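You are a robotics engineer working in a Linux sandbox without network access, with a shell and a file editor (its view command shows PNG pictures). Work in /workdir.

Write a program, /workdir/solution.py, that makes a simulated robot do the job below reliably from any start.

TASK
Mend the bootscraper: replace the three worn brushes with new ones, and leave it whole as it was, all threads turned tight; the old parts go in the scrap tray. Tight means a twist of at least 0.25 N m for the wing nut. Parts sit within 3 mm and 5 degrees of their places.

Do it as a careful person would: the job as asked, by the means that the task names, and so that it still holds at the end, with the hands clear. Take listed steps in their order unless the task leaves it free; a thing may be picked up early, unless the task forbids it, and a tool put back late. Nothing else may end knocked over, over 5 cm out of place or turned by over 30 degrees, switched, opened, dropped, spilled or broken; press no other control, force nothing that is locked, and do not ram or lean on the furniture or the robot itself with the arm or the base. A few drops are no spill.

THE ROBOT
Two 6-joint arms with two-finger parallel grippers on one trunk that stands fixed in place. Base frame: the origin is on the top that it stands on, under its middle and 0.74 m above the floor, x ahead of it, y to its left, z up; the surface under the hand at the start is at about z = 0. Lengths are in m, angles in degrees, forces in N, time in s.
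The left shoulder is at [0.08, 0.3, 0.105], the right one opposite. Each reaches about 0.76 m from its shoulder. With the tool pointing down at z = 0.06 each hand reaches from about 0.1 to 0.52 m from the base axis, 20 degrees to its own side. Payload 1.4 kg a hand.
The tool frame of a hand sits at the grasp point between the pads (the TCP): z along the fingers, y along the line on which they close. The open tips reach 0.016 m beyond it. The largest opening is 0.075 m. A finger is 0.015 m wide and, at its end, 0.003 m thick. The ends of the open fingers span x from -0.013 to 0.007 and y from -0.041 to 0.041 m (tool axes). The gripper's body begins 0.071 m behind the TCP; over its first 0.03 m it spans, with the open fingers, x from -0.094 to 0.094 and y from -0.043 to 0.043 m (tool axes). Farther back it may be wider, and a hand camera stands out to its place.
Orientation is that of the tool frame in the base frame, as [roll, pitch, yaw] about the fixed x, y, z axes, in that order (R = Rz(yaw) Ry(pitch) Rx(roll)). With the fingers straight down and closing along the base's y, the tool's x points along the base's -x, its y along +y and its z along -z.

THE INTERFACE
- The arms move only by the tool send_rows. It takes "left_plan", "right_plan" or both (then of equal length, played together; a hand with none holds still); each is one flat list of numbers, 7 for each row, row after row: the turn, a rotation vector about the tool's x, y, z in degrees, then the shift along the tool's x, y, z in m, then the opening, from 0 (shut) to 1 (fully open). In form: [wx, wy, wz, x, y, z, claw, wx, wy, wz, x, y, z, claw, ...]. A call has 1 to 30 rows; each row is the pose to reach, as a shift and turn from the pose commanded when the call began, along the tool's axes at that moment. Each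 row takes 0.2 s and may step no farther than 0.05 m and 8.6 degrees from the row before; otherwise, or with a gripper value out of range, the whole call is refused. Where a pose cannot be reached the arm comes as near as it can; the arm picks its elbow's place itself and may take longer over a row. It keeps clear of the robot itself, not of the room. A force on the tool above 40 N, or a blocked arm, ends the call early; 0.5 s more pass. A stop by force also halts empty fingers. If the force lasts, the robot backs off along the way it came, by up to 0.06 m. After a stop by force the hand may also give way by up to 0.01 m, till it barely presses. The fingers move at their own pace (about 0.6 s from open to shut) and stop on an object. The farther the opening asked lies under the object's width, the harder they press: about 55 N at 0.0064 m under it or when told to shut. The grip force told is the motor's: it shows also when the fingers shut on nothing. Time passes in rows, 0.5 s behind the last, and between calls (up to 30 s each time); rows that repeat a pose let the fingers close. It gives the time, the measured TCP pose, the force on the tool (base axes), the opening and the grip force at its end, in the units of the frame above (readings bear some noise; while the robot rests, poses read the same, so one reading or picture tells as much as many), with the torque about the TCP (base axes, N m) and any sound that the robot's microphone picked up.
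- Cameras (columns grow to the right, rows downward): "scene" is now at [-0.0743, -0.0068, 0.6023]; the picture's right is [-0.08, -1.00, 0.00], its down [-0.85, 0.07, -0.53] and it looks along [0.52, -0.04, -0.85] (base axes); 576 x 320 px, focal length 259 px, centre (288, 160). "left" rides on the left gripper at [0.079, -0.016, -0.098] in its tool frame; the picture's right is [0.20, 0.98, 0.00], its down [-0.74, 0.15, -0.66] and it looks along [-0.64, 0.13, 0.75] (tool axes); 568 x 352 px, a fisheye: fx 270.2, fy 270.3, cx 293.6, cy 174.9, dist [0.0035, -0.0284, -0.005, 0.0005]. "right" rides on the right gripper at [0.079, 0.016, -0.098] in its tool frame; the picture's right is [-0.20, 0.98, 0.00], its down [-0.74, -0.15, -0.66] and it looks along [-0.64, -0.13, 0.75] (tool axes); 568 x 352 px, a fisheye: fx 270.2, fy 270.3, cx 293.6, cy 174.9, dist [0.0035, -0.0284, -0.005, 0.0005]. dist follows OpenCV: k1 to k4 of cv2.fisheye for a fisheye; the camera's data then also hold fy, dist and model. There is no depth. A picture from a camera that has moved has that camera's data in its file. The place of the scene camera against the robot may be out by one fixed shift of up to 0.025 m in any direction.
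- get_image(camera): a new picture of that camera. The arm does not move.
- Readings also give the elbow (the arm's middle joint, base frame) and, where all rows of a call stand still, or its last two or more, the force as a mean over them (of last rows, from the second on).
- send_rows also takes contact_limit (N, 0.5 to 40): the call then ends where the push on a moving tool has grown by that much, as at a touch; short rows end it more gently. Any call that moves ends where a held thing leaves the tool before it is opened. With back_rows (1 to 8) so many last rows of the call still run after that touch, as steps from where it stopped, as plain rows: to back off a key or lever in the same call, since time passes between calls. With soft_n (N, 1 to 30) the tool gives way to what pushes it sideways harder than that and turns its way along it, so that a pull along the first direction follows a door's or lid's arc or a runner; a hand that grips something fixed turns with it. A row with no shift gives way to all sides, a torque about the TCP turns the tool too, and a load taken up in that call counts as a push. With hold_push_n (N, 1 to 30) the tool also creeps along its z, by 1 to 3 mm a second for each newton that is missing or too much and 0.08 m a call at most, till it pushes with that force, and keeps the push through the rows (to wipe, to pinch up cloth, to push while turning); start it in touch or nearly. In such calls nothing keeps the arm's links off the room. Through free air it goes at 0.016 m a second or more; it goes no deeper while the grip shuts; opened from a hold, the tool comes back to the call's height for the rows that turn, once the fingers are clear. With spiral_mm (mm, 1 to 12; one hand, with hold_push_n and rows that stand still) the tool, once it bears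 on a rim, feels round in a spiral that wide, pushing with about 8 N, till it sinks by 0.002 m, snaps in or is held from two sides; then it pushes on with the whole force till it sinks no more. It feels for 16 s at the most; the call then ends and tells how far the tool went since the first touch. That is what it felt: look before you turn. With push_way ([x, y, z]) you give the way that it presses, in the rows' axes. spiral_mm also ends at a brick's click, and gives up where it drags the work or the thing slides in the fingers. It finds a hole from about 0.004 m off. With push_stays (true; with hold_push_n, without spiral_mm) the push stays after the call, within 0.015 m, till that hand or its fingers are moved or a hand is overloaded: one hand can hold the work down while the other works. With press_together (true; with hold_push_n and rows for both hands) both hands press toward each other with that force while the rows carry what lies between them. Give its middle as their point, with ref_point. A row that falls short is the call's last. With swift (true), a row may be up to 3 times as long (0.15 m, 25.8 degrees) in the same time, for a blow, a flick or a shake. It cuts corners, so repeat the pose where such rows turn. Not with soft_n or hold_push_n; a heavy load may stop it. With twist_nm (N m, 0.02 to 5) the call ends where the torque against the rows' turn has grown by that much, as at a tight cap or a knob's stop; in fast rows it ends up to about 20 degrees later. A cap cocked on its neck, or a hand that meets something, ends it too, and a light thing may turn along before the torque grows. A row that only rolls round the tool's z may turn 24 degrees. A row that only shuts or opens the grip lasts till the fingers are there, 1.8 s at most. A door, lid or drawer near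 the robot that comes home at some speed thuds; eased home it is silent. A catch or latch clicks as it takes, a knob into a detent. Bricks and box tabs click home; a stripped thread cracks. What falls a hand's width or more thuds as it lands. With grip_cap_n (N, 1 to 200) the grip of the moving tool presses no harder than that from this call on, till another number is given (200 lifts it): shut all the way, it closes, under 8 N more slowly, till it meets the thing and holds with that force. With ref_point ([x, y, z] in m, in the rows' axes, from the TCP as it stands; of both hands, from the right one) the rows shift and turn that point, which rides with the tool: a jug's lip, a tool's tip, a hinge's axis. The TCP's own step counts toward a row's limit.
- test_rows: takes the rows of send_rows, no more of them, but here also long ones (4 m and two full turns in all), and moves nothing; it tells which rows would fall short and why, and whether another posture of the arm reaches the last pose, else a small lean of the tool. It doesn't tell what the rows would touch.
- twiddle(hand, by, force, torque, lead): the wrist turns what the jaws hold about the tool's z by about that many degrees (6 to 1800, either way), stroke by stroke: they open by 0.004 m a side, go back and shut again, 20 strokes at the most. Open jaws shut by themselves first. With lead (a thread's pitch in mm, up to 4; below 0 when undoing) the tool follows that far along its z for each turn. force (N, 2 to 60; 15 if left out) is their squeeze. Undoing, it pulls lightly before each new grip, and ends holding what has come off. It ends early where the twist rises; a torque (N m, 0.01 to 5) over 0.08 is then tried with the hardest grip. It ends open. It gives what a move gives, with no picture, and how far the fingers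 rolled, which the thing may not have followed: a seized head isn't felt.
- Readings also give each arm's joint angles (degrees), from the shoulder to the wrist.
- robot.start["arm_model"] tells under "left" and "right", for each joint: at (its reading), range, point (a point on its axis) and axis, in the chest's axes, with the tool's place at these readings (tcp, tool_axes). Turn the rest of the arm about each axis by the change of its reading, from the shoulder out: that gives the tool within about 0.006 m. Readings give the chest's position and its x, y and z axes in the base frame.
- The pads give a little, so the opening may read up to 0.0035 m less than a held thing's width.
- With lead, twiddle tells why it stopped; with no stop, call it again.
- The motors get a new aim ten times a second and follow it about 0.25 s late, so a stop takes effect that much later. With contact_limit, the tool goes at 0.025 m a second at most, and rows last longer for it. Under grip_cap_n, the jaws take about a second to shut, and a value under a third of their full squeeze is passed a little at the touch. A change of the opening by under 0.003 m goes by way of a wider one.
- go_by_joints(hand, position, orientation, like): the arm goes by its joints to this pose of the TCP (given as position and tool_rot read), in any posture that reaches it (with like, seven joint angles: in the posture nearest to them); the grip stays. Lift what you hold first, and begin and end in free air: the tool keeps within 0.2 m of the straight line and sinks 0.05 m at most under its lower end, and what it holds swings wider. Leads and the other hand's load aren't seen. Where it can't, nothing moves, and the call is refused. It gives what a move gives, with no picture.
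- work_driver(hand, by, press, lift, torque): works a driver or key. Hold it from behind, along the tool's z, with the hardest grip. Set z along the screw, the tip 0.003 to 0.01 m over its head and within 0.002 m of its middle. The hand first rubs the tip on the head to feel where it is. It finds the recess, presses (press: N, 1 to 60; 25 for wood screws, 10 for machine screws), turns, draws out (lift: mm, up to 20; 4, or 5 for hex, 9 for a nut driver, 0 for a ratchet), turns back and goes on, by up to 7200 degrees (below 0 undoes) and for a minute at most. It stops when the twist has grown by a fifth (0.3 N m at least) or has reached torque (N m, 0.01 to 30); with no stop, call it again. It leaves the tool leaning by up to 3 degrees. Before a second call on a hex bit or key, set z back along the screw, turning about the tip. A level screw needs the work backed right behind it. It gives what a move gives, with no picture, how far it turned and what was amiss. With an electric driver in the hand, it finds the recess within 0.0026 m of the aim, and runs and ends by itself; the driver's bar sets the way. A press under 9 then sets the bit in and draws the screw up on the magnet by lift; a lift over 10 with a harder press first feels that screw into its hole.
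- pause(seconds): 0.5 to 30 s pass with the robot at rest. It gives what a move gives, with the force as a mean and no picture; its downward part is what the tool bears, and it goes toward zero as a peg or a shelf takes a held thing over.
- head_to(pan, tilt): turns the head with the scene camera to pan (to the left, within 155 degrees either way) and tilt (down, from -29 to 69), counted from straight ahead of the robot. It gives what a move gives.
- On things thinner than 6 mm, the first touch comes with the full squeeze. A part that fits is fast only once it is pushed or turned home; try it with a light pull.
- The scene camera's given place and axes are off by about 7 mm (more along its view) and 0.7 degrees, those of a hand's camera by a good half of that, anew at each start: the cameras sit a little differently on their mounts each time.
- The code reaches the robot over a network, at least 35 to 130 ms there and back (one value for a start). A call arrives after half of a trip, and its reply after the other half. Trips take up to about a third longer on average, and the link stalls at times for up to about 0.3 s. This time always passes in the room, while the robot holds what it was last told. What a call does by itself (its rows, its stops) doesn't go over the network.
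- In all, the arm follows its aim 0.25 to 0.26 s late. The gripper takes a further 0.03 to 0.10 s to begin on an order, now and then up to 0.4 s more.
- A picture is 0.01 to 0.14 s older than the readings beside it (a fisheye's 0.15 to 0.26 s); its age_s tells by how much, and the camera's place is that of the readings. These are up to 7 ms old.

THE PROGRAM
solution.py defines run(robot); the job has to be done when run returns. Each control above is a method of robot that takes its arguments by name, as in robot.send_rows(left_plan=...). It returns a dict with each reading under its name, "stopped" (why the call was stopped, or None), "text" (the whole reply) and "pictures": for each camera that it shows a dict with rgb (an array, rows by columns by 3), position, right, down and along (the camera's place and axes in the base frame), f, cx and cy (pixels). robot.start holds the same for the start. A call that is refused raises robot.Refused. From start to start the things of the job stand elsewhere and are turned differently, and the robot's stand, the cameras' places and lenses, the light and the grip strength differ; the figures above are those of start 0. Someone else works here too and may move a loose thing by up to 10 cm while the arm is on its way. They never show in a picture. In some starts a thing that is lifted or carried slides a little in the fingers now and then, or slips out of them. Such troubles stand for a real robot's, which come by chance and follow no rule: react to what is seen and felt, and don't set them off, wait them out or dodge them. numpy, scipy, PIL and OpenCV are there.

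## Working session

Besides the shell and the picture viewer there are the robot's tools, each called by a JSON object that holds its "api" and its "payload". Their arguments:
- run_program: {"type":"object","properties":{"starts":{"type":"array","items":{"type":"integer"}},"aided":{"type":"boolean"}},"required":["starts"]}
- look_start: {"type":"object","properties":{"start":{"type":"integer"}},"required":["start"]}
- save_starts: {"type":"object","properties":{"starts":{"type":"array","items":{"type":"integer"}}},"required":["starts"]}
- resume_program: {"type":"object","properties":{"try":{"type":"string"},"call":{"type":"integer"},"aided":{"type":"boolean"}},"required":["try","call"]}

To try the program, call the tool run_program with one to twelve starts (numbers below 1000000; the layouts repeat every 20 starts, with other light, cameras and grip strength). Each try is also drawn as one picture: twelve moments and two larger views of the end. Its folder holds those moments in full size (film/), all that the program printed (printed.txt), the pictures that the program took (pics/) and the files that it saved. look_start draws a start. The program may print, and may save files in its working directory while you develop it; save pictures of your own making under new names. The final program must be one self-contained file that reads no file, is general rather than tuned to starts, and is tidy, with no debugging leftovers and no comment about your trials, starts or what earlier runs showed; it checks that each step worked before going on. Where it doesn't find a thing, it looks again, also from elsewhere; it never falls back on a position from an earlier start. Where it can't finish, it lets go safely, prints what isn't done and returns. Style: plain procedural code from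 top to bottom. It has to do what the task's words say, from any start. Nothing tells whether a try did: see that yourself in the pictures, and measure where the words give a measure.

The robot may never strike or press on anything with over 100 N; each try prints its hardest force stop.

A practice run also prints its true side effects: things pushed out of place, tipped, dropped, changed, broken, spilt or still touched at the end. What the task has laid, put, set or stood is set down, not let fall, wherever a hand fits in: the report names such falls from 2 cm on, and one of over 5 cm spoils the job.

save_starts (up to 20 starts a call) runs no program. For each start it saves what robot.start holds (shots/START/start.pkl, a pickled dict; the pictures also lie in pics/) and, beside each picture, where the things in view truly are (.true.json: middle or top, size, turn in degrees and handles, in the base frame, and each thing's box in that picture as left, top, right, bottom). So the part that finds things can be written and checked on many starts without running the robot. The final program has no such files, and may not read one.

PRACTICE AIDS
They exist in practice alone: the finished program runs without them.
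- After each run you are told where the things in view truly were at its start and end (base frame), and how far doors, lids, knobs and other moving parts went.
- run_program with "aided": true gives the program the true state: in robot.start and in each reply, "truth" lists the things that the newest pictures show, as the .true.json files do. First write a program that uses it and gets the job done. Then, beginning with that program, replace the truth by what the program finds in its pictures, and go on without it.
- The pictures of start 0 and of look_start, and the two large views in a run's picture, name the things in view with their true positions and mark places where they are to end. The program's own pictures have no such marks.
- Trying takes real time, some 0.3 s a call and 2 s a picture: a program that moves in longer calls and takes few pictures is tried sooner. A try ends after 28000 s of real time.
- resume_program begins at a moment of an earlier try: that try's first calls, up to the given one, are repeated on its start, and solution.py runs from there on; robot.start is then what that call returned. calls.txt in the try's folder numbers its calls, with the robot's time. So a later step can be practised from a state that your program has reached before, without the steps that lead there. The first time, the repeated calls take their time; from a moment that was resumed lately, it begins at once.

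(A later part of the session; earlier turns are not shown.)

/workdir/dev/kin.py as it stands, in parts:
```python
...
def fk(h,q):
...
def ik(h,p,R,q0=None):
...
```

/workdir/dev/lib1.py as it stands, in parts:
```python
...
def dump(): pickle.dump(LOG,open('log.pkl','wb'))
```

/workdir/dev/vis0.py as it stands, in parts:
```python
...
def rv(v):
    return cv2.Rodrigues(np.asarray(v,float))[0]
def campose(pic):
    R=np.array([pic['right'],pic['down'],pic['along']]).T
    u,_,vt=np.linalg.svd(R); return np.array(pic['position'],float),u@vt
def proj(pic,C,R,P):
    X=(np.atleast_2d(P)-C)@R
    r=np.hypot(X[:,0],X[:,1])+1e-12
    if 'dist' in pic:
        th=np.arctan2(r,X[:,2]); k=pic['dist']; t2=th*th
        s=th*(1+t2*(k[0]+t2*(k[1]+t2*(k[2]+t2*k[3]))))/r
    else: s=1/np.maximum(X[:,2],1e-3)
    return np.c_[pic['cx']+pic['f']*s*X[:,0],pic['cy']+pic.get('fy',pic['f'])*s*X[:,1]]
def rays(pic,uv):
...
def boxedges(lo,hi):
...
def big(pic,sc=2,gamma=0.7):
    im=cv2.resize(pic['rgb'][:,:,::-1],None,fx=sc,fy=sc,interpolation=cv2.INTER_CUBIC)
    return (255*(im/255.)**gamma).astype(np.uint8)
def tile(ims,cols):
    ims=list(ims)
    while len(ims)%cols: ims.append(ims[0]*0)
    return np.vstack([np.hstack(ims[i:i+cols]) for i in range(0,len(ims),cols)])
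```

View /workdir/pics/m.png

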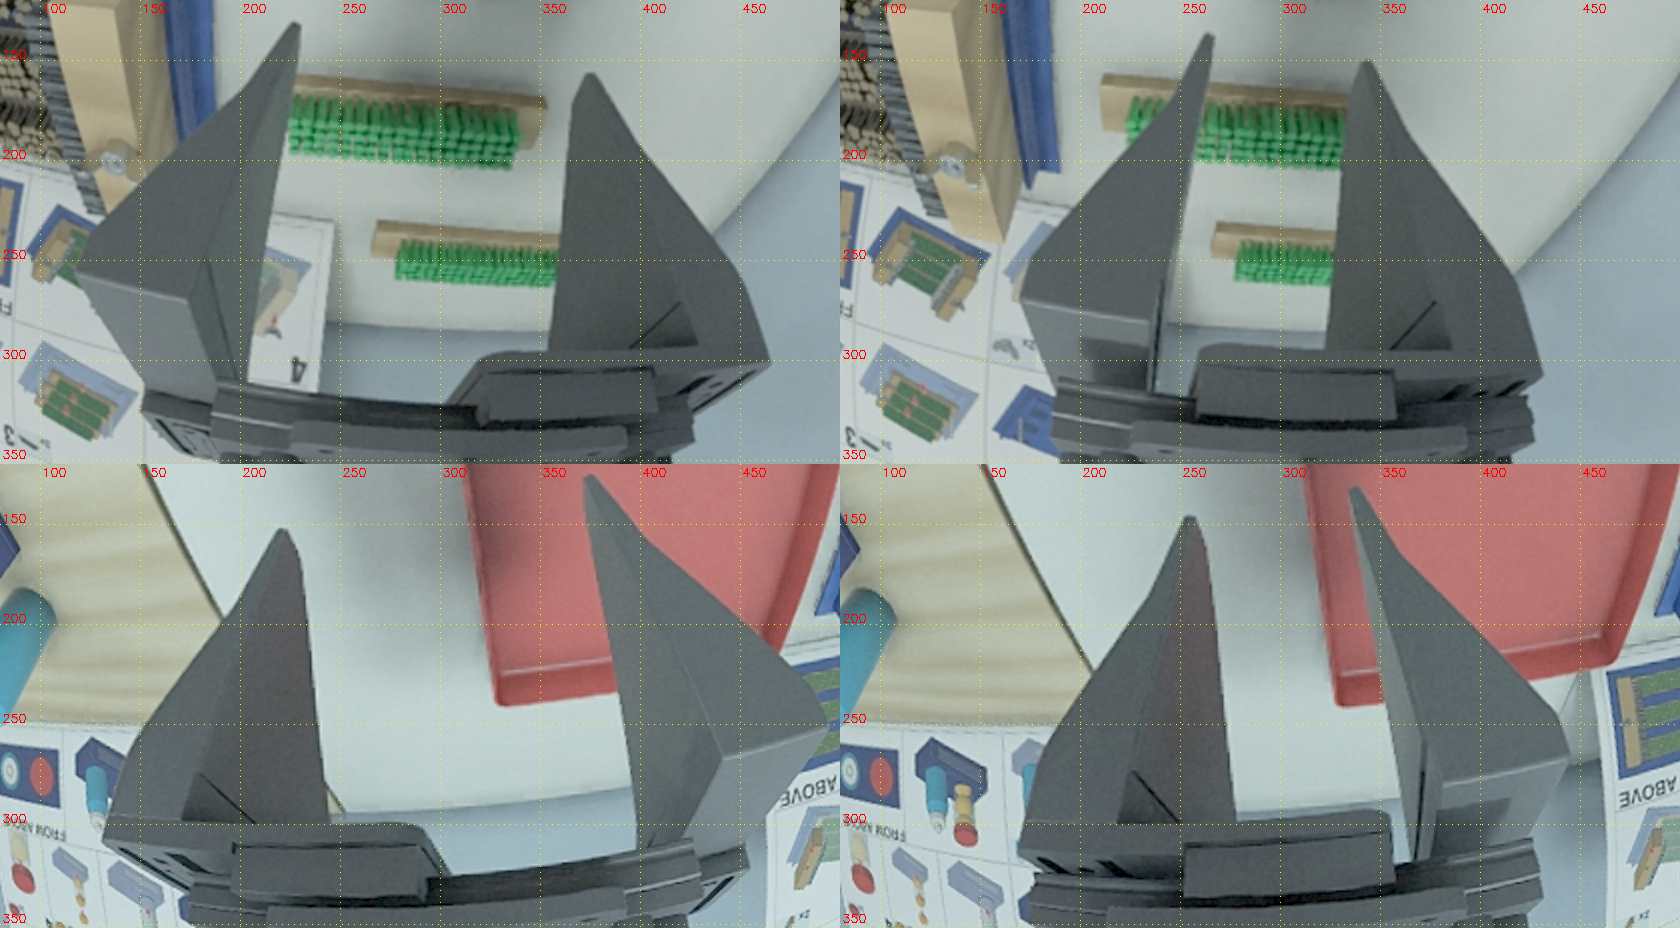

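```bash
cd /workdir/dev; cat > t4.py <<'EOF'
from vis0 import *
import kin
L=pickle.load(open(f'../runs/003_start4/log.pkl','rb'))
pic=L[20]['pic']; C=np.array([0.0786,0.0162,-0.0972]); R=rv([-0.51527,-0.63269,1.68944])
for n,s,a,b in [('A',-1,(221,152),(255,146)),('B',-1,(230,168),(262,165)),('C',-1,(244,299),(278,298)),('D',-1,(203,194),(238,186)),('E',-1,(147,268),(185,268)),('F',-1,(131,308),(171,312)),('bar',-1,(291,301),(353,295)),
  ('tip',1,(375,125),(337,131)),('in',1,(398,311),(367,317)),('knee',1,(404,160),(362,167)),('out',1,(485,232),(437,242)),('corner',1,(497,250),(444,265)),('bot',1,(455,305),(418,310)),('c2',1,(441,266),(380,278))]:
    A=0;B=0
    for uv,g in((a,.0751),(b,.0381)):
        d=R@rays(pic,uv)[0]; o=C-[0,s*g/2,0]; M=np.eye(3)-np.outer(d,d); A=A+M; B=B+M@o
    print(n,s,(np.linalg.solve(A,B)*1000).round(1))
for s in(2,5,4):
  L=pickle.load(open(f'../runs/003_start{s}/log.pkl','rb')); kin.AM=pickle.load(open(f'../shots/{s}/start.pkl','rb'))['arm_model']
  for h in('right','left'):
    A=[]
    for e in L:
        if e['cam']!=h: continue
        C,R=campose(e['pic']); d=e['read']; p=np.array(d[h+'_position']); Rt=Rot.from_euler('xyz',d[h+'_tool_rot'],degrees=True).as_matrix()
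        P,Rf,_=kin.fk(h,np.array(d[h+'_joint angles'])[kin.IDX])
        A.append(np.r_[(C-p)@Rt*1000,(C-P)@Rf*1000,(p-P)*1000,np.degrees(Rot.from_matrix(Rt@Rf.T).as_rotvec())])
    print(s,h,np.mean(A,0).round(1),np.std(A,0).round(2))
EOF
python3 t4.py
```

```text
A -1 [ 7.7  1.  12.5]
B -1 [-6.4  0.3 15.6]
C -1 [-48.   1. -42.]
D -1 [ 1.6 -6.3 -9.6]
E -1 [  6.  -19.3 -53.4]
F -1 [  8.8 -18.6 -72.2]
bar -1 [  2.7  37.3 -65.6]
tip 1 [ 9.4  3.7 10.6]
in 1 [-77.5   7.8 -48.1]
knee 1 [  4.8  10.8 -12.4]
out 1 [  7.1  27.5 -55.9]
corner 1 [ 12.7  24.8 -66.6]
bot 1 [-39.8  28.1 -62.7]
c2 1 [  8.5   7.1 -64.4]
2 right [ 78.9  16.2 -97.4  78.9  16.3 -97.3  -0.1   0.1  -0.1  -0.    0.   -0. ] [0.35 0.32 0.37 0.35 0.33 0.37 0.17 0.18 0.2  0.05 0.05 0.05]
2 left [ 77.8 -15.7 -97.6  77.8 -15.7 -97.6  -0.    0.1  -0.1   0.    0.    0. ] [0.63 0.52 0.19 0.68 0.49 0.23 0.24 0.24 0.2  0.04 0.04 0.05]
5 right [ 78.7  15.9 -97.2  78.9  15.9 -97.1  -0.1  -0.   -0.1   0.    0.   -0. ] [0.38 0.41 0.17 0.29 0.45 0.19 0.19 0.17 0.17 0.04 0.05 0.06]
5 left [ 79.3 -15.  -97.6  79.4 -15.1 -97.6  -0.1  -0.1  -0.   -0.   -0.    0. ] [0.69 0.72 0.4  0.65 0.75 0.42 0.21 0.14 0.16 0.05 0.05 0.06]
4 right [ 79.   16.7 -96.9  79.1  16.6 -96.7  -0.1  -0.   -0.2   0.   -0.   -0. ] [0.48 0.4  1.39 0.47 0.46 1.36 0.24 0.24 0.21 0.05 0.05 0.05]
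4 left [ 77.7 -17.7 -97.5  77.8 -17.6 -97.4  -0.2   0.1  -0.1  -0.    0.   -0. ] [0.62 0.9  0.32 0.59 0.81 0.27 0.19 0.18 0.18 0.04 0.06 0.04]
```

```bash
cd /workdir/dev; cat > vis1.py <<'EOF'
from vis0 import *
from scipy.special import expit
NONE,WOOD,BLUE,GREEN,RED,FUZZ,SKIP=range(7)
def pose(R=None,p=(0,0,0)):
    T=np.eye(4); T[:3,3]=p
    if R is not None: T[:3,:3]=R
    return T
inv=np.linalg.inv
def app(T,P): return P@T[:3,:3].T+T[:3,3]
def nudge(x): return pose(rv(x[3:]),x[:3])
def unnudge(T): return np.r_[T[:3,3],Rot.from_matrix(T[:3,:3]).as_rotvec()]
MOUNT={'left':pose(rv([-0.5998,-0.48781,1.3035]),[0.0786,-0.0162,-0.0973]),'right':pose(rv([-0.51527,-0.63269,1.68944]),[0.0786,0.0162,-0.0973])}
Z3=np.zeros(3); I3=np.eye(3)
def pix(pic,X): return proj(pic,Z3,I3,X)
def prepare(pic):
    im=cv2.GaussianBlur(pic['rgb'].astype(np.float32),(0,0),0.7)
    L=np.log(im+6); a=L[...,0]-L[...,1]; b=L[...,2]-L[...,1]; v=im.mean(2)
    m=(v>np.percentile(v,65))&(np.abs(a+.1)<.2)&(np.abs(b+.04)<.12)
    H,xe,ye=np.histogram2d(a[m],b[m],bins=(70,60),range=((-.35,.35),(-.3,.3)))
    H=cv2.GaussianBlur(H,(0,0),2); i,j=np.unravel_index(H.argmax(),H.shape)
    a=a-(xe[i]+.005); b=b-(ye[j]+.005); v=v/np.median(v[m])
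    s=0.45*a-0.89*b; q=0.89*a+0.45*b
    pic['img']=im; pic['light']=v
    pic['maps']={WOOD:expit((s-0.17)/0.035)*expit((0.3-q)/0.05)*expit((q+0.22)/0.05),
      BLUE:expit((b-0.27)/0.05)*expit(-(a+0.03)/0.05), GREEN:expit((-a-0.4)/0.07)*expit((-b-0.1)/0.07),
      RED:expit((a-0.5)/0.07)*expit((b+0.25)/0.05)}
    pic['maps']={k:m.astype(np.float32) for k,m in pic['maps'].items()}
FINGER=[[(-.008,0,.016),(.008,0,.016),(.008,.004,.016),(-.008,.004,.016),(.008,.009,-.01),(.008,0,-.01),(-.03,0,-.01)],
        [(.008,.009,-.01),(.008,0,-.01),(-.03,0,-.01),(.009,.026,-.055),(.012,.026,-.072),(.009,0,-.072),(-.06,0,-.047),(-.04,.028,-.063)]]
def hand_mask(pic,mount,gap,grow=9):
    H,W=pic['rgb'].shape[:2]; m=np.zeros((H,W),np.uint8); T=inv(mount)
    for s in(-1,1):
        for part in FINGER:
            P=(np.array(part)+[0,gap/2,0])*[1,s,1]
            P=(P[:,None,None]+(P[None,:,None]-P[:,None,None])*np.linspace(0,1,4)[:,None]).reshape(-1,3)
            cv2.fillConvexPoly(m,cv2.convexHull(np.round(pix(pic,app(T,P))).astype(np.int32)),1)
    m[292:,120:480]=1
    v,u=np.mgrid[:H,:W]; m[np.hypot(u-pic['cx'],v-pic['cy'])>272]=1
    return cv2.dilate(m,cv2.getStructuringElement(cv2.MORPH_ELLIPSE,(2*grow+1,)*2))>0
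def box(x,y,z,label,edges=True): return (np.array([min(x),min(y),min(z)]),np.array([max(x),max(y),max(z)]),label,edges)
def cast(scene,D):
    best=np.full(len(D),9.0); lab=np.zeros(len(D),int)
    for T,boxes in scene:
        Ti=inv(T); o=Ti[:3,3]; d=D@Ti[:3,:3].T; r=1/np.where(np.abs(d)<1e-9,1e-9,d)
        for lo,hi,l,_ in boxes:
            a=(lo-o)*r; b=(hi-o)*r; t0=np.minimum(a,b).max(1); t1=np.maximum(a,b).min(1)
            hit=(t0<t1)&(t0>0)&(t0<best); best[hit]=t0[hit]; lab[hit]=l
    return best,lab
def outline(pic,T,boxes,others=(),step=0.003):
    """visible points on the edges of boxes across which the colour changes"""
    P=[];Dn=[];K=[];B=[]
    for n,(lo,hi,l,use) in enumerate(boxes):
        if not use: continue
        for e,(p,q) in enumerate(boxedges(lo,hi)):
            L=np.linalg.norm(q-p)
            if L<0.006: continue
            t=np.arange(0.002,L-0.0015,step)/L
            P.append(p+t[:,None]*(q-p)); Dn.append(np.tile((q-p)/L,(len(t),1))); K.append(np.full(len(t),l)); B.append(np.full(len(t),n*12+e))
    P,Dn,K,B=map(np.concatenate,(P,Dn,K,B))
    X=app(T,P); uv=pix(pic,X); H,W=pic['mask'].shape
    ok=(uv[:,0]>4)&(uv[:,0]<W-5)&(uv[:,1]>4)&(uv[:,1]<H-5)&(X[:,2]>0.005)
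    ok[ok]=~pic['mask'][uv[ok,1].astype(int),uv[ok,0].astype(int)]
    P,Dn,K,B,X,uv=(a[ok] for a in(P,Dn,K,B,X,uv))
    scene=[(T,boxes)]+list(others); dist=np.linalg.norm(X,axis=1)
    t=pix(pic,app(T,P+Dn*1e-4))-uv; n=t[:,::-1]*[1,-1]/(np.linalg.norm(t,axis=1)[:,None]+1e-12)
    seen=cast(scene,X/dist[:,None])[0]>dist-0.0005
    la,la2,lb,lb2=(cast(scene,rays(pic,uv+k*n))[1] for k in(-0.4,-3,0.4,3))
    flip=lb==K
    out=np.where(flip,la,lb)
    ok=seen&(la!=lb)&(la==la2)&(lb==lb2)&((la==K)|flip)&(out!=SKIP)
    n[flip]*=-1
    return dict(P=P[ok],n=n[ok],K=K[ok],B=B[ok],out=out[ok])
def sample(im,uv):
    uv=uv.astype(np.float32); return cv2.remap(im,uv[...,0],uv[...,1],cv2.INTER_LINEAR,borderMode=cv2.BORDER_REPLICATE)
def classes(pic,K,uv,blur=0):
    p=np.zeros(uv.shape[:2],np.float32)
    for k in np.unique(K):
        m=pic['maps'][k]
        if blur: m=cv2.GaussianBlur(m,(0,0),blur)
        p[K==k]=sample(m,uv[K==k])
    return p
def edges(pic,uv,n,K,reach):
    t=np.arange(-reach-6,reach+7); pts=uv[:,None]+t[None,:,None]*n[:,None]
    p=classes(pic,K,pts); N=len(t)
    e=sum(p[:,6-k:N-6-k]-p[:,6+k:N-6+k] for k in(1,2,3))/3
    i=(e*(1-0.3*(t[6:-6]/reach)**2)).argmax(1); r=np.arange(len(uv)); q=e[r,i]
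    c=sample(pic['img'],pts)[r[:,None],i[:,None]+np.arange(13)]
    d=c[:,2:4].mean(1)-c[:,9:11].mean(1); f=np.einsum('ntk,nk->nt',c,d/(np.linalg.norm(d,axis=1)[:,None]+1e-6))
    g=f[:,:-2]-f[:,2:]; j=3+g[:,3:8].argmax(1); g0,g1,g2=g[r,j-1],g[r,j],g[r,j+1]
    sub=np.clip(0.5*(g0-g2)/np.minimum(g0-2*g1+g2,-1e-3),-1,1)
    off=i-reach+j-5+sub
    hit=uv+off[:,None]*n
    ok=(q>0.4)&(sample(pic['mask'].astype(np.uint8),hit[None])[0]==0)
    return off,ok
def slide(pic,T,o,reach,turn=6):
    uv=pix(pic,app(T,o['P'])); s=np.arange(-reach,reach+1,3.); S=np.array([(a,b) for a in s for b in s]); c=uv.mean(0); best=(-9,)
    k=max(1,len(uv)//250); u0,n,K=uv[::k],o['n'][::k],o['K'][::k]
    for a in np.radians(np.arange(-turn,turn+.1,2)):
        M=np.array([[np.cos(a),np.sin(a)],[-np.sin(a),np.cos(a)]]); u=(u0-c)@M+c
        sc=(classes(pic,K,(u-4*n)[:,None]+S,2)-classes(pic,K,(u+4*n)[:,None]+S,2)).mean(0)*(1-0.15*(S**2).sum(1)/reach**2)
        if sc.max()>best[0]: best=(sc.max(),(uv-c)@M+c+S[sc.argmax()])
    return best[1]
def solve(pic,T,P,n,goal,prior,info,scale):
    for it in range(5):
        X=app(T,P); uv=pix(pic,X); res=((goal-uv)*n).sum(1)
        J=np.stack([((pix(pic,app(T@nudge(1e-5*e),P))-uv)*n).sum(1)/1e-5 for e in np.eye(6)],1)
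        w=1/(1+(res/scale)**2)**2/max(scale,1.5)**2
        x0=unnudge(inv(T)@prior); A=J.T@(J*w[:,None])
        T=T@nudge(np.linalg.solve(A+info,J.T@(w*res)+info@x0))
    return T,A
def fit(pic,T,boxes,others=(),info=None,reach=30,turn=6,tied=()):
    prior=T
    if info is None: info=prior_info(T,0.01,np.radians(3))
    sc=lambda T: list(others)+[(T@M,b) for M,b in tied]
    o=outline(pic,T,boxes,sc(T))
    if len(o['P'])<15: return T,None,0,o
    if reach>10:
        goal=slide(pic,T,o,reach,turn); N=len(goal)
        T,_=solve(pic,T,np.r_[o['P'],o['P']],np.repeat(np.eye(2),N,0),np.r_[goal,goal],prior,info,20)
    for r,s in((10,6),(7,3),(4,1.5),(3,1),(3,1)):
        o=outline(pic,T,boxes,sc(T))
        if len(o['P'])<15: return T,None,0,o
        uv=pix(pic,app(T,o['P'])); off,ok=edges(pic,uv,o['n'],o['K'],r); goal=uv+off[:,None]*o['n']
        T,A=solve(pic,T,o['P'][ok],o['n'][ok],goal[ok],prior,info,s)
    res=((goal-pix(pic,app(T,o['P'])))*o['n']).sum(1)
    o.update(goal=goal,ok=ok,res=res)
    return T,A,np.mean(ok&(np.abs(res)<1.5)),o
def prior_info(T,sp,sr,pivot=(0,0,0.05)):
    """uncertainty: a shift plus a turn about a pivot given in the camera's frame"""
    c=app(inv(T),np.array(pivot,float)); M=np.eye(6); M[:3,3:]=np.array([[0,-c[2],c[1]],[c[2],0,-c[0]],[-c[1],c[0],0]])
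    return inv(M@np.diag([sp**2]*3+[sr**2]*3)@M.T)
def show(pic,T,o,sc=1.5):
    im=big(pic,sc); 
    cs,_=cv2.findContours(cv2.resize(pic['mask'].astype(np.uint8),None,fx=sc,fy=sc),cv2.RETR_LIST,cv2.CHAIN_APPROX_NONE); cv2.drawContours(im,cs,-1,(255,0,255),1)
    uv=(pix(pic,app(T,o['P']))+.5)*sc-.5
    good=o['ok']&(np.abs(o['res'])<1.5) if 'ok' in o else np.zeros(len(uv),bool)
    for u,g in zip(uv,good): cv2.circle(im,tuple(np.round(u*16).astype(int)),18,(0,255,0) if g else (0,0,255),-1,cv2.LINE_AA,4)
    return im[::-1,::-1]
def toolpose(d,h): return pose(Rot.from_euler('xyz',d[h+'_tool_rot'],degrees=True).as_matrix(),d[h+'_position'])
EOF
cat > t5.py <<'EOF'
from vis1 import *
import time
def model():
    B=[box((-.105,.105),(-.135,.135),(0,.008),BLUE)]
    for s in(-1,1):
        B+=[box((-.088,.088),(s*.0815,s*.1135),(.022,.086),WOOD),box((-.08,.08),(s*.055,s*.0815),(.046,.084),FUZZ,False),box((-.01,.01),(s*.08,s*.123),(.086,.109),SKIP,False),
            box((-.09,.09),(s*.096,s*.118),(.008,.022),BLUE,False)]
    for x in(-.062,0,.062): B+=[box((x-.021,x+.021),(-.092,.092),(.008,.022),SKIP,False),box((x-.024,x+.024),(-.08,.08),(.022,.047),SKIP,False)]
    return B
if __name__=='__main__':
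  ims=[]; out=[]
  for s,b in((2,(.385,-.0075)),(5,(.335,-.0575)),(4,(.385,.0925))):
    L=pickle.load(open(f'../runs/003_start{s}/log.pkl','rb')); W=pose(None,[*b,0]); q=[]
    for i,e in enumerate(L[:-1]):
        if i%25>20: continue
        pic=e['pic']; h=e['cam']; prepare(pic); pic['mask']=hand_mask(pic,MOUNT[h],.075); t=time.time()
        T0=inv(toolpose(e['read'],h)@MOUNT[h])@W
        T,A,g,o=fit(pic,T0,model()); q.append(round(g,2))
        out.append(dict(s=s,i=i,h=h,T=T,A=A,g=g,o=o,read=e['read'],W=W,pic={k:v for k,v in pic.items() if k not in('img','maps','light','mask','rgb')}))
        if i in(1,17,35,38) : ims.append(show(pic,T,o,1))
    print(s,np.array(q),time.time()-t)
  pickle.dump(out,open('fits.pkl','wb'))
  cv2.imwrite('../pics/m.png',tile(ims,3))
EOF
python3 t5.py
```

```text
2 [0.67 0.53 0.69 0.89 0.99 0.99 0.96 0.89 0.79 0.73 0.81 0.6  0.91 0.96
 0.98 0.94 0.62 0.72 0.9  0.92 0.66 0.65 0.82 0.64 0.96 0.97 0.87 0.87
 0.74 0.65 0.75 0.6  0.81 0.91 0.93 0.76 0.87 0.68 0.93 0.83 0.64 0.64] 0.11937546730041504
5 [0.67 0.54 0.71 0.88 0.97 0.97 0.97 0.93 0.78 0.76 0.82 0.66 0.88 0.89
 0.99 0.87 0.78 0.68 0.91 0.89 0.67 0.72 0.83 0.82 0.92 0.9  0.99 0.86
 0.83 0.68 0.77 0.61 0.8  0.91 0.97 1.   0.85 0.8  0.91 0.9  0.65 0.64] 0.12851762771606445
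4 [0.6  0.68 0.82 0.84 0.93 0.92 0.55 0.9  0.74 0.77 0.74 0.6  0.74 0.94
 0.94 0.82 0.85 0.69 0.9  0.82 0.63 0.58 0.61 0.9  0.93 0.9  0.85 0.86
 0.85 0.62 0.81 0.6  0.89 0.92 0.96 0.86 0.65 0.75 0.9  0.9  0.91 0.89] 0.14239025115966797
```

View /workdir/pics/m.png

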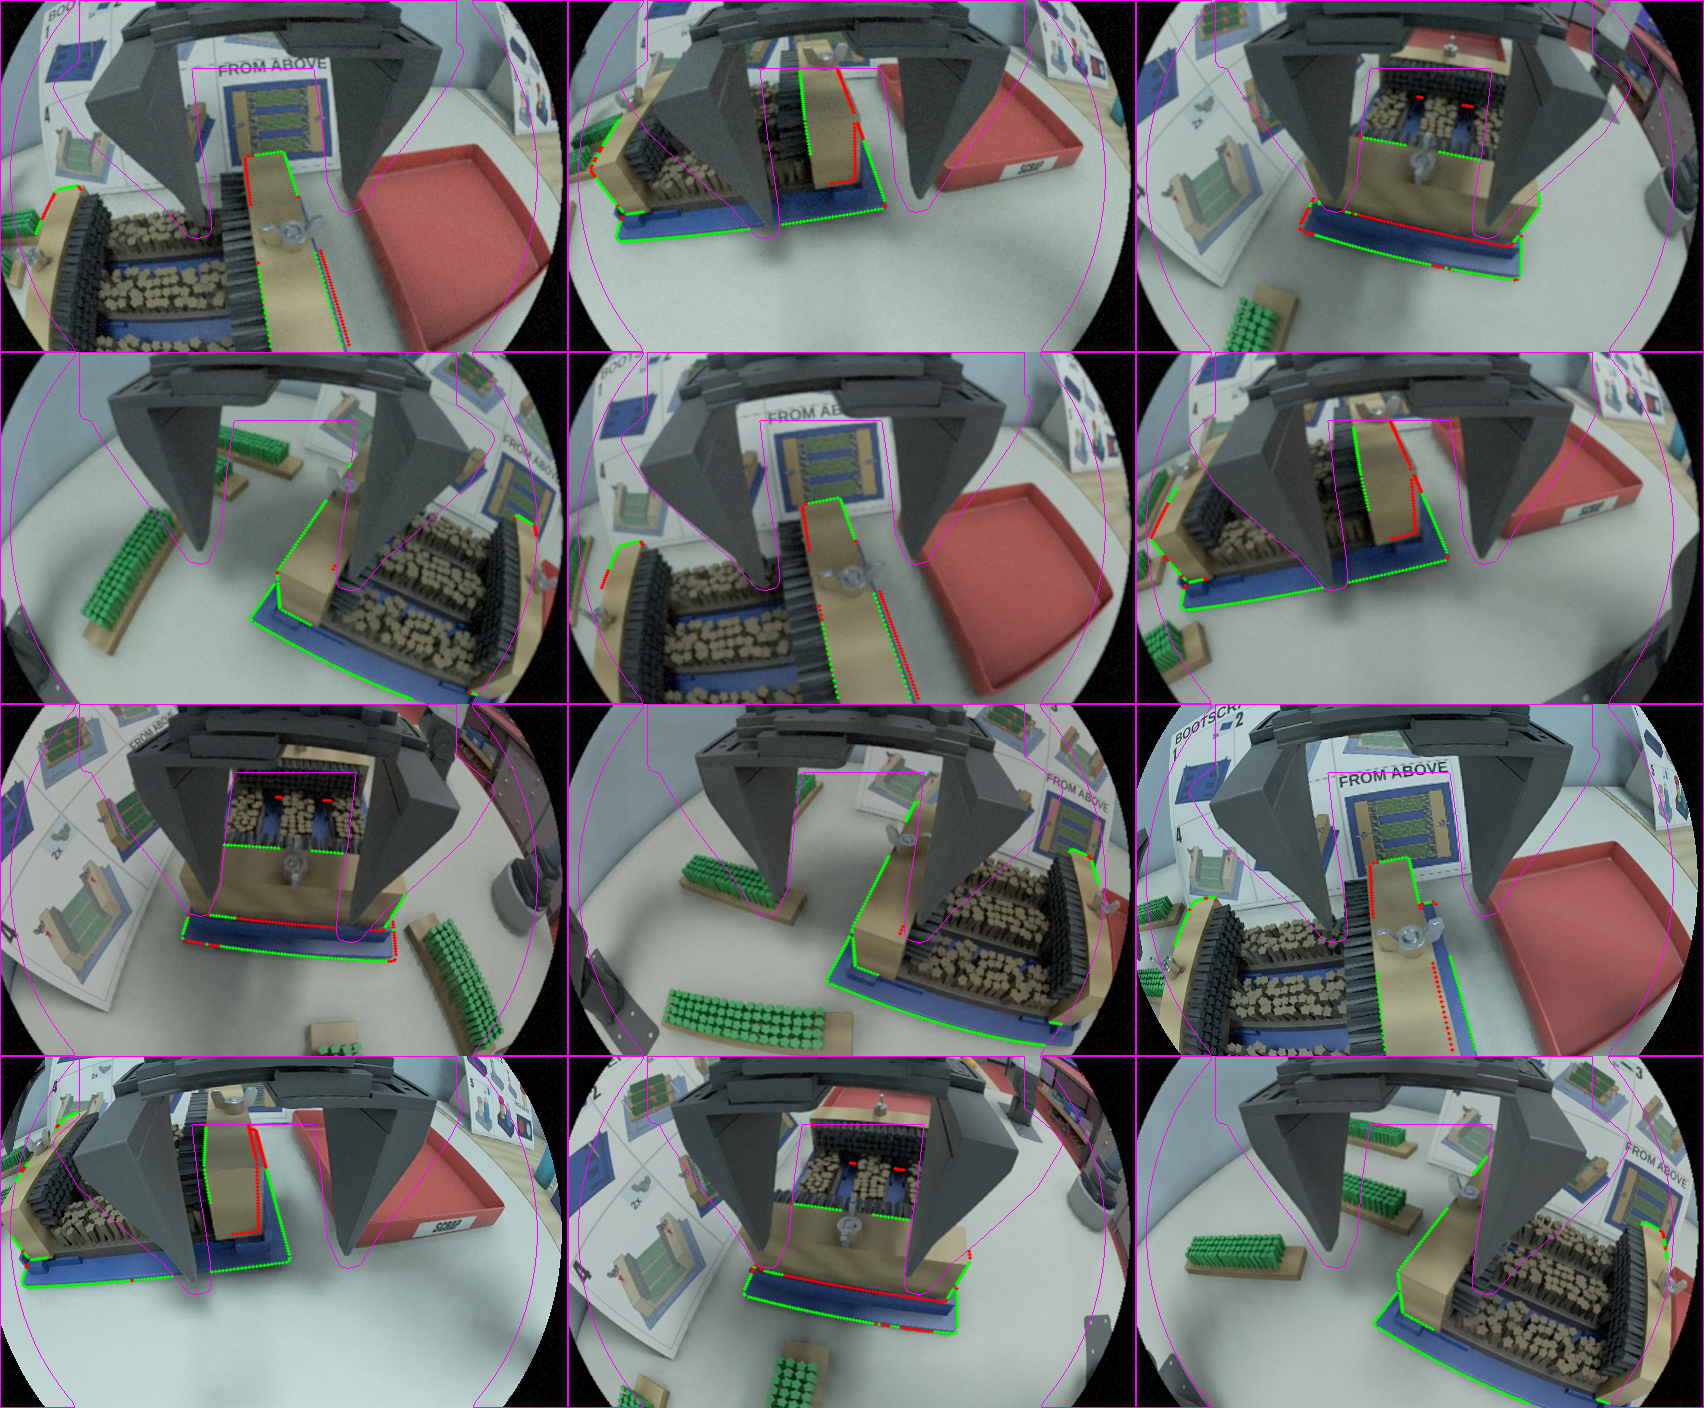

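```bash
cd /workdir/dev; cat > dims.py <<'EOF'
from vis1 import *
def dimfit(views,model,d,iters=3,free=None):
    """views: list of [pic,T]; model(d)->boxes"""
    names=free or list(d)
    for it in range(iters):
        S=np.zeros((len(names),)*2); r=np.zeros(len(names)); gs=[]; B0=model(d)
        dB=[model({**d,k:d[k]+1e-3}) for k in names]
        for v in views:
            pic,T=v[:2]; oth=v[2] if len(v)>2 else ()
            T,A,g,o=fit(pic,T,B0,oth,reach=10); v[1]=T; gs.append(g)
            if A is None or g<0.4: continue
            uv=pix(pic,app(T,o['P'])); off,ok=edges(pic,uv,o['n'],o['K'],6); P=o['P'][ok]; n=o['n'][ok]; uv=uv[ok]; res=off[ok]; bi=o['B'][ok]//12
            J=[((pix(pic,app(T@nudge(1e-5*e),P))-uv)*n).sum(1)/1e-5 for e in np.eye(6)]
            lo=np.array([b[0] for b in B0])[bi]; hi=np.array([b[1] for b in B0])[bi]; f=(P-lo)/(hi-lo)
            for B in dB:
                lo=np.array([b[0] for b in B])[bi]; hi=np.array([b[1] for b in B])[bi]
                J.append(((pix(pic,app(T,lo+f*(hi-lo)))-uv)*n).sum(1)/1e-3)
            J=np.stack(J,1); w=1/(1+(res/(3 if it<iters-2 else 1.2))**2)**2; H=J.T@(J*w[:,None]); b=J.T@(w*res); H[:6,:6]+=prior_info(T,.01,.05)
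            X=np.linalg.solve(H[:6,:6],np.c_[H[:6,6:],b[:6]]); S+=H[6:,6:]-H[6:,:6]@X[:,:-1]; r+=b[6:]-H[6:,:6]@X[:,-1]
        S+=np.eye(len(names))*1e5; dx=np.linalg.solve(S,r)
        for k,x in zip(names,dx): d[k]+=x
        print(round(np.mean(gs),3),{k:round(float(d[k])*1000,2) for k in names})
    print('sd',(np.sqrt(np.diag(inv(S)))*1000).round(2))
EOF
cat > t6.py <<'EOF'
from dims import *
def model(d):
    B=[box((-d['px'],d['px']),(-.135,.135),(0,d['pz']),BLUE)]
    for s in(-1,1):
        B+=[box((-d['wx'],d['wx']),(s*d['wi'],s*d['wo']),(d['wb'],d['wt']),WOOD),box((-.08,.08),(s*.055,s*d['wi']),(.046,.084),FUZZ,False),box((-.01,.01),(s*.08,s*.123),(.086,.109),SKIP,False),
            box((-.095,.095),(s*.096,s*.126),(.008,.028),SKIP,False),box((-.085,.085),(s*.05,s*.096),(.008,.03),SKIP,False)]
    for x in(-.062,0,.062): B+=[box((x-.021,x+.021),(-.092,.092),(.008,.022),SKIP,False),box((x-.024,x+.024),(-.08,.08),(.022,.047),SKIP,False)]
    return B
if __name__=='__main__':
  F=pickle.load(open('fits.pkl','rb')); Ls={s:pickle.load(open(f'../runs/003_start{s}/log.pkl','rb')) for s in(2,4,5)}
  V=[]
  for f in F:
    pic=Ls[f['s']][f['i']]['pic']; prepare(pic); pic['mask']=hand_mask(pic,MOUNT[f['h']],.075); V.append([pic,f['T']])
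  d=dict(px=.105,pz=.008,wx=.088,wi=.0815,wo=.117,wb=.022,wt=.086)
  dimfit(V,model,d,4,['px','pz','wx','wi','wo','wt'])
  for f,v in zip(F,V): f['T'],f['A'],f['g'],f['o']=fit(v[0],v[1],model(d),reach=10)
  print(np.round([f['g'] for f in F],2))
  pickle.dump(F,open('fits2.pkl','wb'))
EOF
python3 t6.py
```

```text
0.907 {'px': 104.71, 'pz': 6.04, 'wx': 88.03, 'wi': 78.92, 'wo': 114.91, 'wt': 85.05}
0.949 {'px': 104.79, 'pz': 5.07, 'wx': 88.08, 'wi': 78.28, 'wo': 114.41, 'wt': 84.46}
0.939 {'px': 104.96, 'pz': 4.33, 'wx': 88.19, 'wi': 77.89, 'wo': 114.21, 'wt': 83.82}
0.942 {'px': 105.03, 'pz': 4.03, 'wx': 88.22, 'wi': 77.77, 'wo': 114.15, 'wt': 83.58}
sd [0.05 0.26 0.05 0.04 0.05 0.19]
[0.93 0.8  0.91 0.96 0.99 0.98 0.95 0.97 0.95 0.94 0.95 0.99 0.97 0.99
 0.95 0.94 0.92 0.93 0.96 0.99 0.93 0.96 0.97 0.99 0.99 0.99 0.86 0.96
 0.95 0.92 0.92 0.92 0.89 0.96 0.97 0.87 1.   0.97 0.97 0.98 0.98 0.97
 0.99 0.8  0.93 0.96 0.99 0.98 0.95 0.98 0.96 0.98 0.95 0.98 0.92 0.95
 0.97 0.9  0.94 0.91 0.99 0.98 0.97 0.96 0.99 0.92 0.94 0.94 0.95 0.95
 0.99 0.94 0.98 0.96 0.9  0.95 0.97 0.98 0.99 0.95 0.98 0.97 0.9  0.91
 0.93 0.93 0.95 0.97 0.93 0.9  0.85 0.96 0.85 0.93 0.96 1.   0.99 0.99
 0.98 0.87 0.96 0.95 0.93 0.93 0.95 0.96 0.95 0.98 0.95 0.92 0.92 0.91
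 0.97 0.93 0.94 0.93 0.93 0.95 0.97 0.89 0.98 0.98 0.86 0.99 0.97 0.97]
```

```bash
cd /workdir/dev; cat > t7.py <<'EOF'
from dims import *
import kin
from scipy.optimize import least_squares
np.set_printoptions(suppress=True,linewidth=200)
F=pickle.load(open('fits2.pkl','rb'))
for s in (2,5,4):
  kin.AM=pickle.load(open(f'../shots/{s}/start.pkl','rb'))['arm_model']
  for h in('right','left'):
    Fs=[f for f in F if f['s']==s and f['h']==h and f['g']>.88]
    W=Fs[0]['W']@pose(None,[0,0,.0024])
    Q=[kin.ik(h,np.array(f['read'][h+'_position']),toolpose(f['read'],h)[:3,:3],np.array(f['read'][h+'_joint angles'])[kin.IDX])[0] for f in Fs]
    def errs(x,white=True,mode=0):
        out=[]
        for f,q in zip(Fs,Q):
            P,R,J=kin.fk(h,q); dq=x[:6].copy()
            dq[1:4]+=x[12:15]*J[2,1:4]*10
            P,R,_=kin.fk(h,q+dq); Tc=pose(R,P)@MOUNT[h]@nudge(np.r_[x[6:9]/1000,np.radians(x[9:12])])
            if white:
                e=unnudge(inv(f['T'])@inv(Tc)@W); C=inv(f['A']+np.eye(6))+inv(prior_info(f['T'],.0005,.002)); out.append(np.linalg.cholesky(inv(C)).T@e)
            else:
                Tt=W@inv(f['T'])@inv(MOUNT[h]@nudge(np.r_[x[6:9]/1000,np.radians(x[9:12])])); out.append(np.r_[(Tt[:3,3]-P)*1000,np.degrees(Rot.from_matrix(Tt[:3,:3]@R.T).as_rotvec())])
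        return np.array(out)
    E=errs(np.zeros(15),False); print(s,h,'raw mean',E.mean(0).round(1),'sd',E.std(0).round(2))
    for sg in (1e-3,3):
        sd=np.r_[[3]*6,[3]*3,[.3]*3,[sg]*3]
        x=least_squares(lambda x:np.r_[errs(x).ravel(),x/sd],np.zeros(15),loss='soft_l1').x; E=errs(x,False)
        print('   ',x[:6].round(2),x[6:9].round(1),x[9:12].round(2),x[12:].round(2),'res',E.std(0).round(2))
    if s==2: print(E.round(1).T)
EOF
python3 t7.py
```

```text
2 right raw mean [-0.8  8.5 -0.5  0.2 -2.7  1.8] sd [1.18 1.6  1.03 0.54 0.32 0.18]
    [ 1.68 -0.77  0.58 -1.7   1.54 -0.18] [ 0.4 -1.6  1.5] [-0.14  0.57  0.32] [-0. -0.  0.] res [1.44 1.41 1.48 0.19 0.36 0.2 ]
    [ 1.58 -2.55  0.48 -2.65  1.44 -0.32] [2.1 0.3 0.6] [0.06 0.25 0.12] [-0.37 -0.55  0.48] res [1.11 1.55 1.07 0.13 0.31 0.21]
[[ 0.1 -0.1 -0.1  0.6 -0.8 -0.8  1.  -0.7 -0.3 -0.  -1.3  1.2 -1.3 -0.7 -2.2 -1.4 -1.5  0.9 -0.8 -3.5]
 [-0.9 -0.5  0.5  0.8 -0.5 -2.  -2.2  0.2  0.8  1.  -0.1 -0.6  0.5  0.6 -0.3  2.7  2.2  3.6  3.2  2.3]
 [-0.1 -0.8 -0.8 -0.4 -0.2  1.6 -1.1  0.5 -1.2 -0.2  0.2  1.2  1.   1.2  2.   0.1  0.4 -0.1 -0.1  3. ]
 [ 0.1  0.   0.  -0.1 -0.1 -0.1 -0.2 -0.1 -0.4  0.  -0.3  0.  -0.2 -0.1 -0.1 -0.1 -0.3 -0.3 -0.2 -0.1]
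 [-0.2 -0.   0.1 -0.5 -0.5 -0.8 -0.3 -0.5  0.3 -0.3 -0.3  0.2 -0.1  0.1 -0.4  0.   0.1  0.5 -0.2 -0.4]
 [-0.2 -0.1 -0.1 -0.2  0.1  0.2 -0.1  0.1  0.4 -0.1 -0.3 -0.1 -0.2 -0.   0.2 -0.2 -0.5 -0.3 -0.1 -0.4]]
2 left raw mean [ 0.9  4.5 -4.4  0.9  1.7  0.3] sd [1.6  4.68 1.55 0.68 0.45 0.41]
    [-0.71  0.97 -0.24  1.63 -0.58 -0.49] [1.1 1.9 3. ] [-0.27  0.05  0.01] [-0. -0. -0.] res [1.54 3.42 1.37 0.2  0.5  0.39]
    [-0.73  0.49 -0.22  1.01 -0.61 -0.49] [0.6 3.4 1.5] [-0.24  0.13  0.09] [-0.05 -0.41 -0.55] res [1.31 3.36 1.27 0.17 0.46 0.39]
[[  0.6  -0.2  -0.3  -0.1  -1.3  -0.5  -0.4   0.3  -0.7  -3.    1.8   0.6   1.1   0.4   0.9   1.3  -0.6   2.9   2.5]
 [ -2.9   0.1   0.4   0.1  -2.1  -0.3  -1.    0.3   0.5  -0.4   3.    2.6  -0.6   0.8   0.3  -0.8  -0.4 -10.6  -9.6]
 [  1.9   0.3   0.1   0.    0.5  -0.2  -0.1  -0.6  -0.2   0.3   1.4   1.6  -0.5   0.1   0.1  -2.   -2.7  -1.9  -2.8]
 [ -0.1   0.1   0.2   0.    0.1   0.2  -0.    0.1  -0.   -0.1  -0.1   0.2  -0.    0.1   0.   -0.2   0.5   0.3  -0.2]
 [ -0.3   0.1   0.1  -0.2  -0.3  -0.1   0.2   0.3  -0.5  -1.4   0.5   0.5  -0.5   0.3   0.3  -0.2  -0.3  -0.6  -0.7]
 [ -0.1  -0.   -0.   -0.1  -0.3  -0.3  -0.5  -0.4   0.4   1.3  -0.   -0.    0.1   0.1   0.5   0.3   0.3  -0.    0. ]]
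5 right raw mean [ 0.1  6.3  1.2  1.9 -3.2 -1.6] sd [1.4  4.31 0.81 0.64 0.44 0.18]
    [ 1.69 -2.25  2.51 -3.56  0.61  2.96] [-3.2  3.5 -0.1] [-0.2   0.27  0.58] [-0. -0. -0.] res [1.63 2.94 2.43 0.2  0.34 0.18]
    [ 1.55 -4.74  1.56 -4.64  0.43  3.05] [-2.1  4.7 -0.9] [-0.13  0.07  0.15] [-0.8  -0.8   1.47] res [1.31 3.1  1.12 0.32 0.37 0.18]
5 left raw mean [-0.4 11.3  0.6  3.7 -0.6 -6.1] sd [7.67 3.09 6.58 1.92 0.8  0.53]
    [ 0.5   2.07 -1.39  2.    3.17 -5.92] [ 3.6  4.3 -9.5] [ 0.39 -0.05 -0.07] [0. 0. 0.] res [4.   2.93 8.33 1.38 0.68 0.61]
    [ 0.54  2.67 -2.46  2.33  3.19 -5.9 ] [ 4.   3.4 -8.7] [ 0.38 -0.1  -0.13] [ 0.13 -0.24  0.34] res [4.05 2.98 8.33 1.37 0.75 0.61]
4 right raw mean [ 3.3 -5.5 -5.7 -1.9  0.1  1.6] sd [2.59 2.89 2.01 0.74 0.4  0.23]
    [-0.05  1.37 -0.73  1.35  0.92 -1.9 ] [-1.9  2.2  1.8] [-0.43  0.12  0.14] [-0. -0. -0.] res [1.83 2.01 2.17 0.39 0.31 0.28]
    [-0.08  0.71 -0.23  1.05  0.89 -1.91] [-1.5  2.8  1.4] [-0.39  0.06  0.07] [-0.12  0.03 -0.1 ] res [1.76 1.97 2.2  0.4  0.27 0.28]
4 left raw mean [-2.7 -4.4  0.3  1.9 -2.   0.4] sd [2.66 2.37 1.18 0.32 0.57 0.25]
    [ 1.32 -0.75  0.42 -0.66  2.37  1.66] [-4.3 -2.9 -0.9] [-0.04  0.04  0.09] [-0. -0.  0.] res [1.02 0.85 0.94 0.22 0.33 0.25]
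    [ 1.23 -2.36  1.18 -1.24  2.27  1.64] [-5.4 -1.9 -0.8] [0.14 0.23 0.32] [-0.39  0.05  0.44] res [0.87 0.97 0.62 0.25 0.29 0.25]
```

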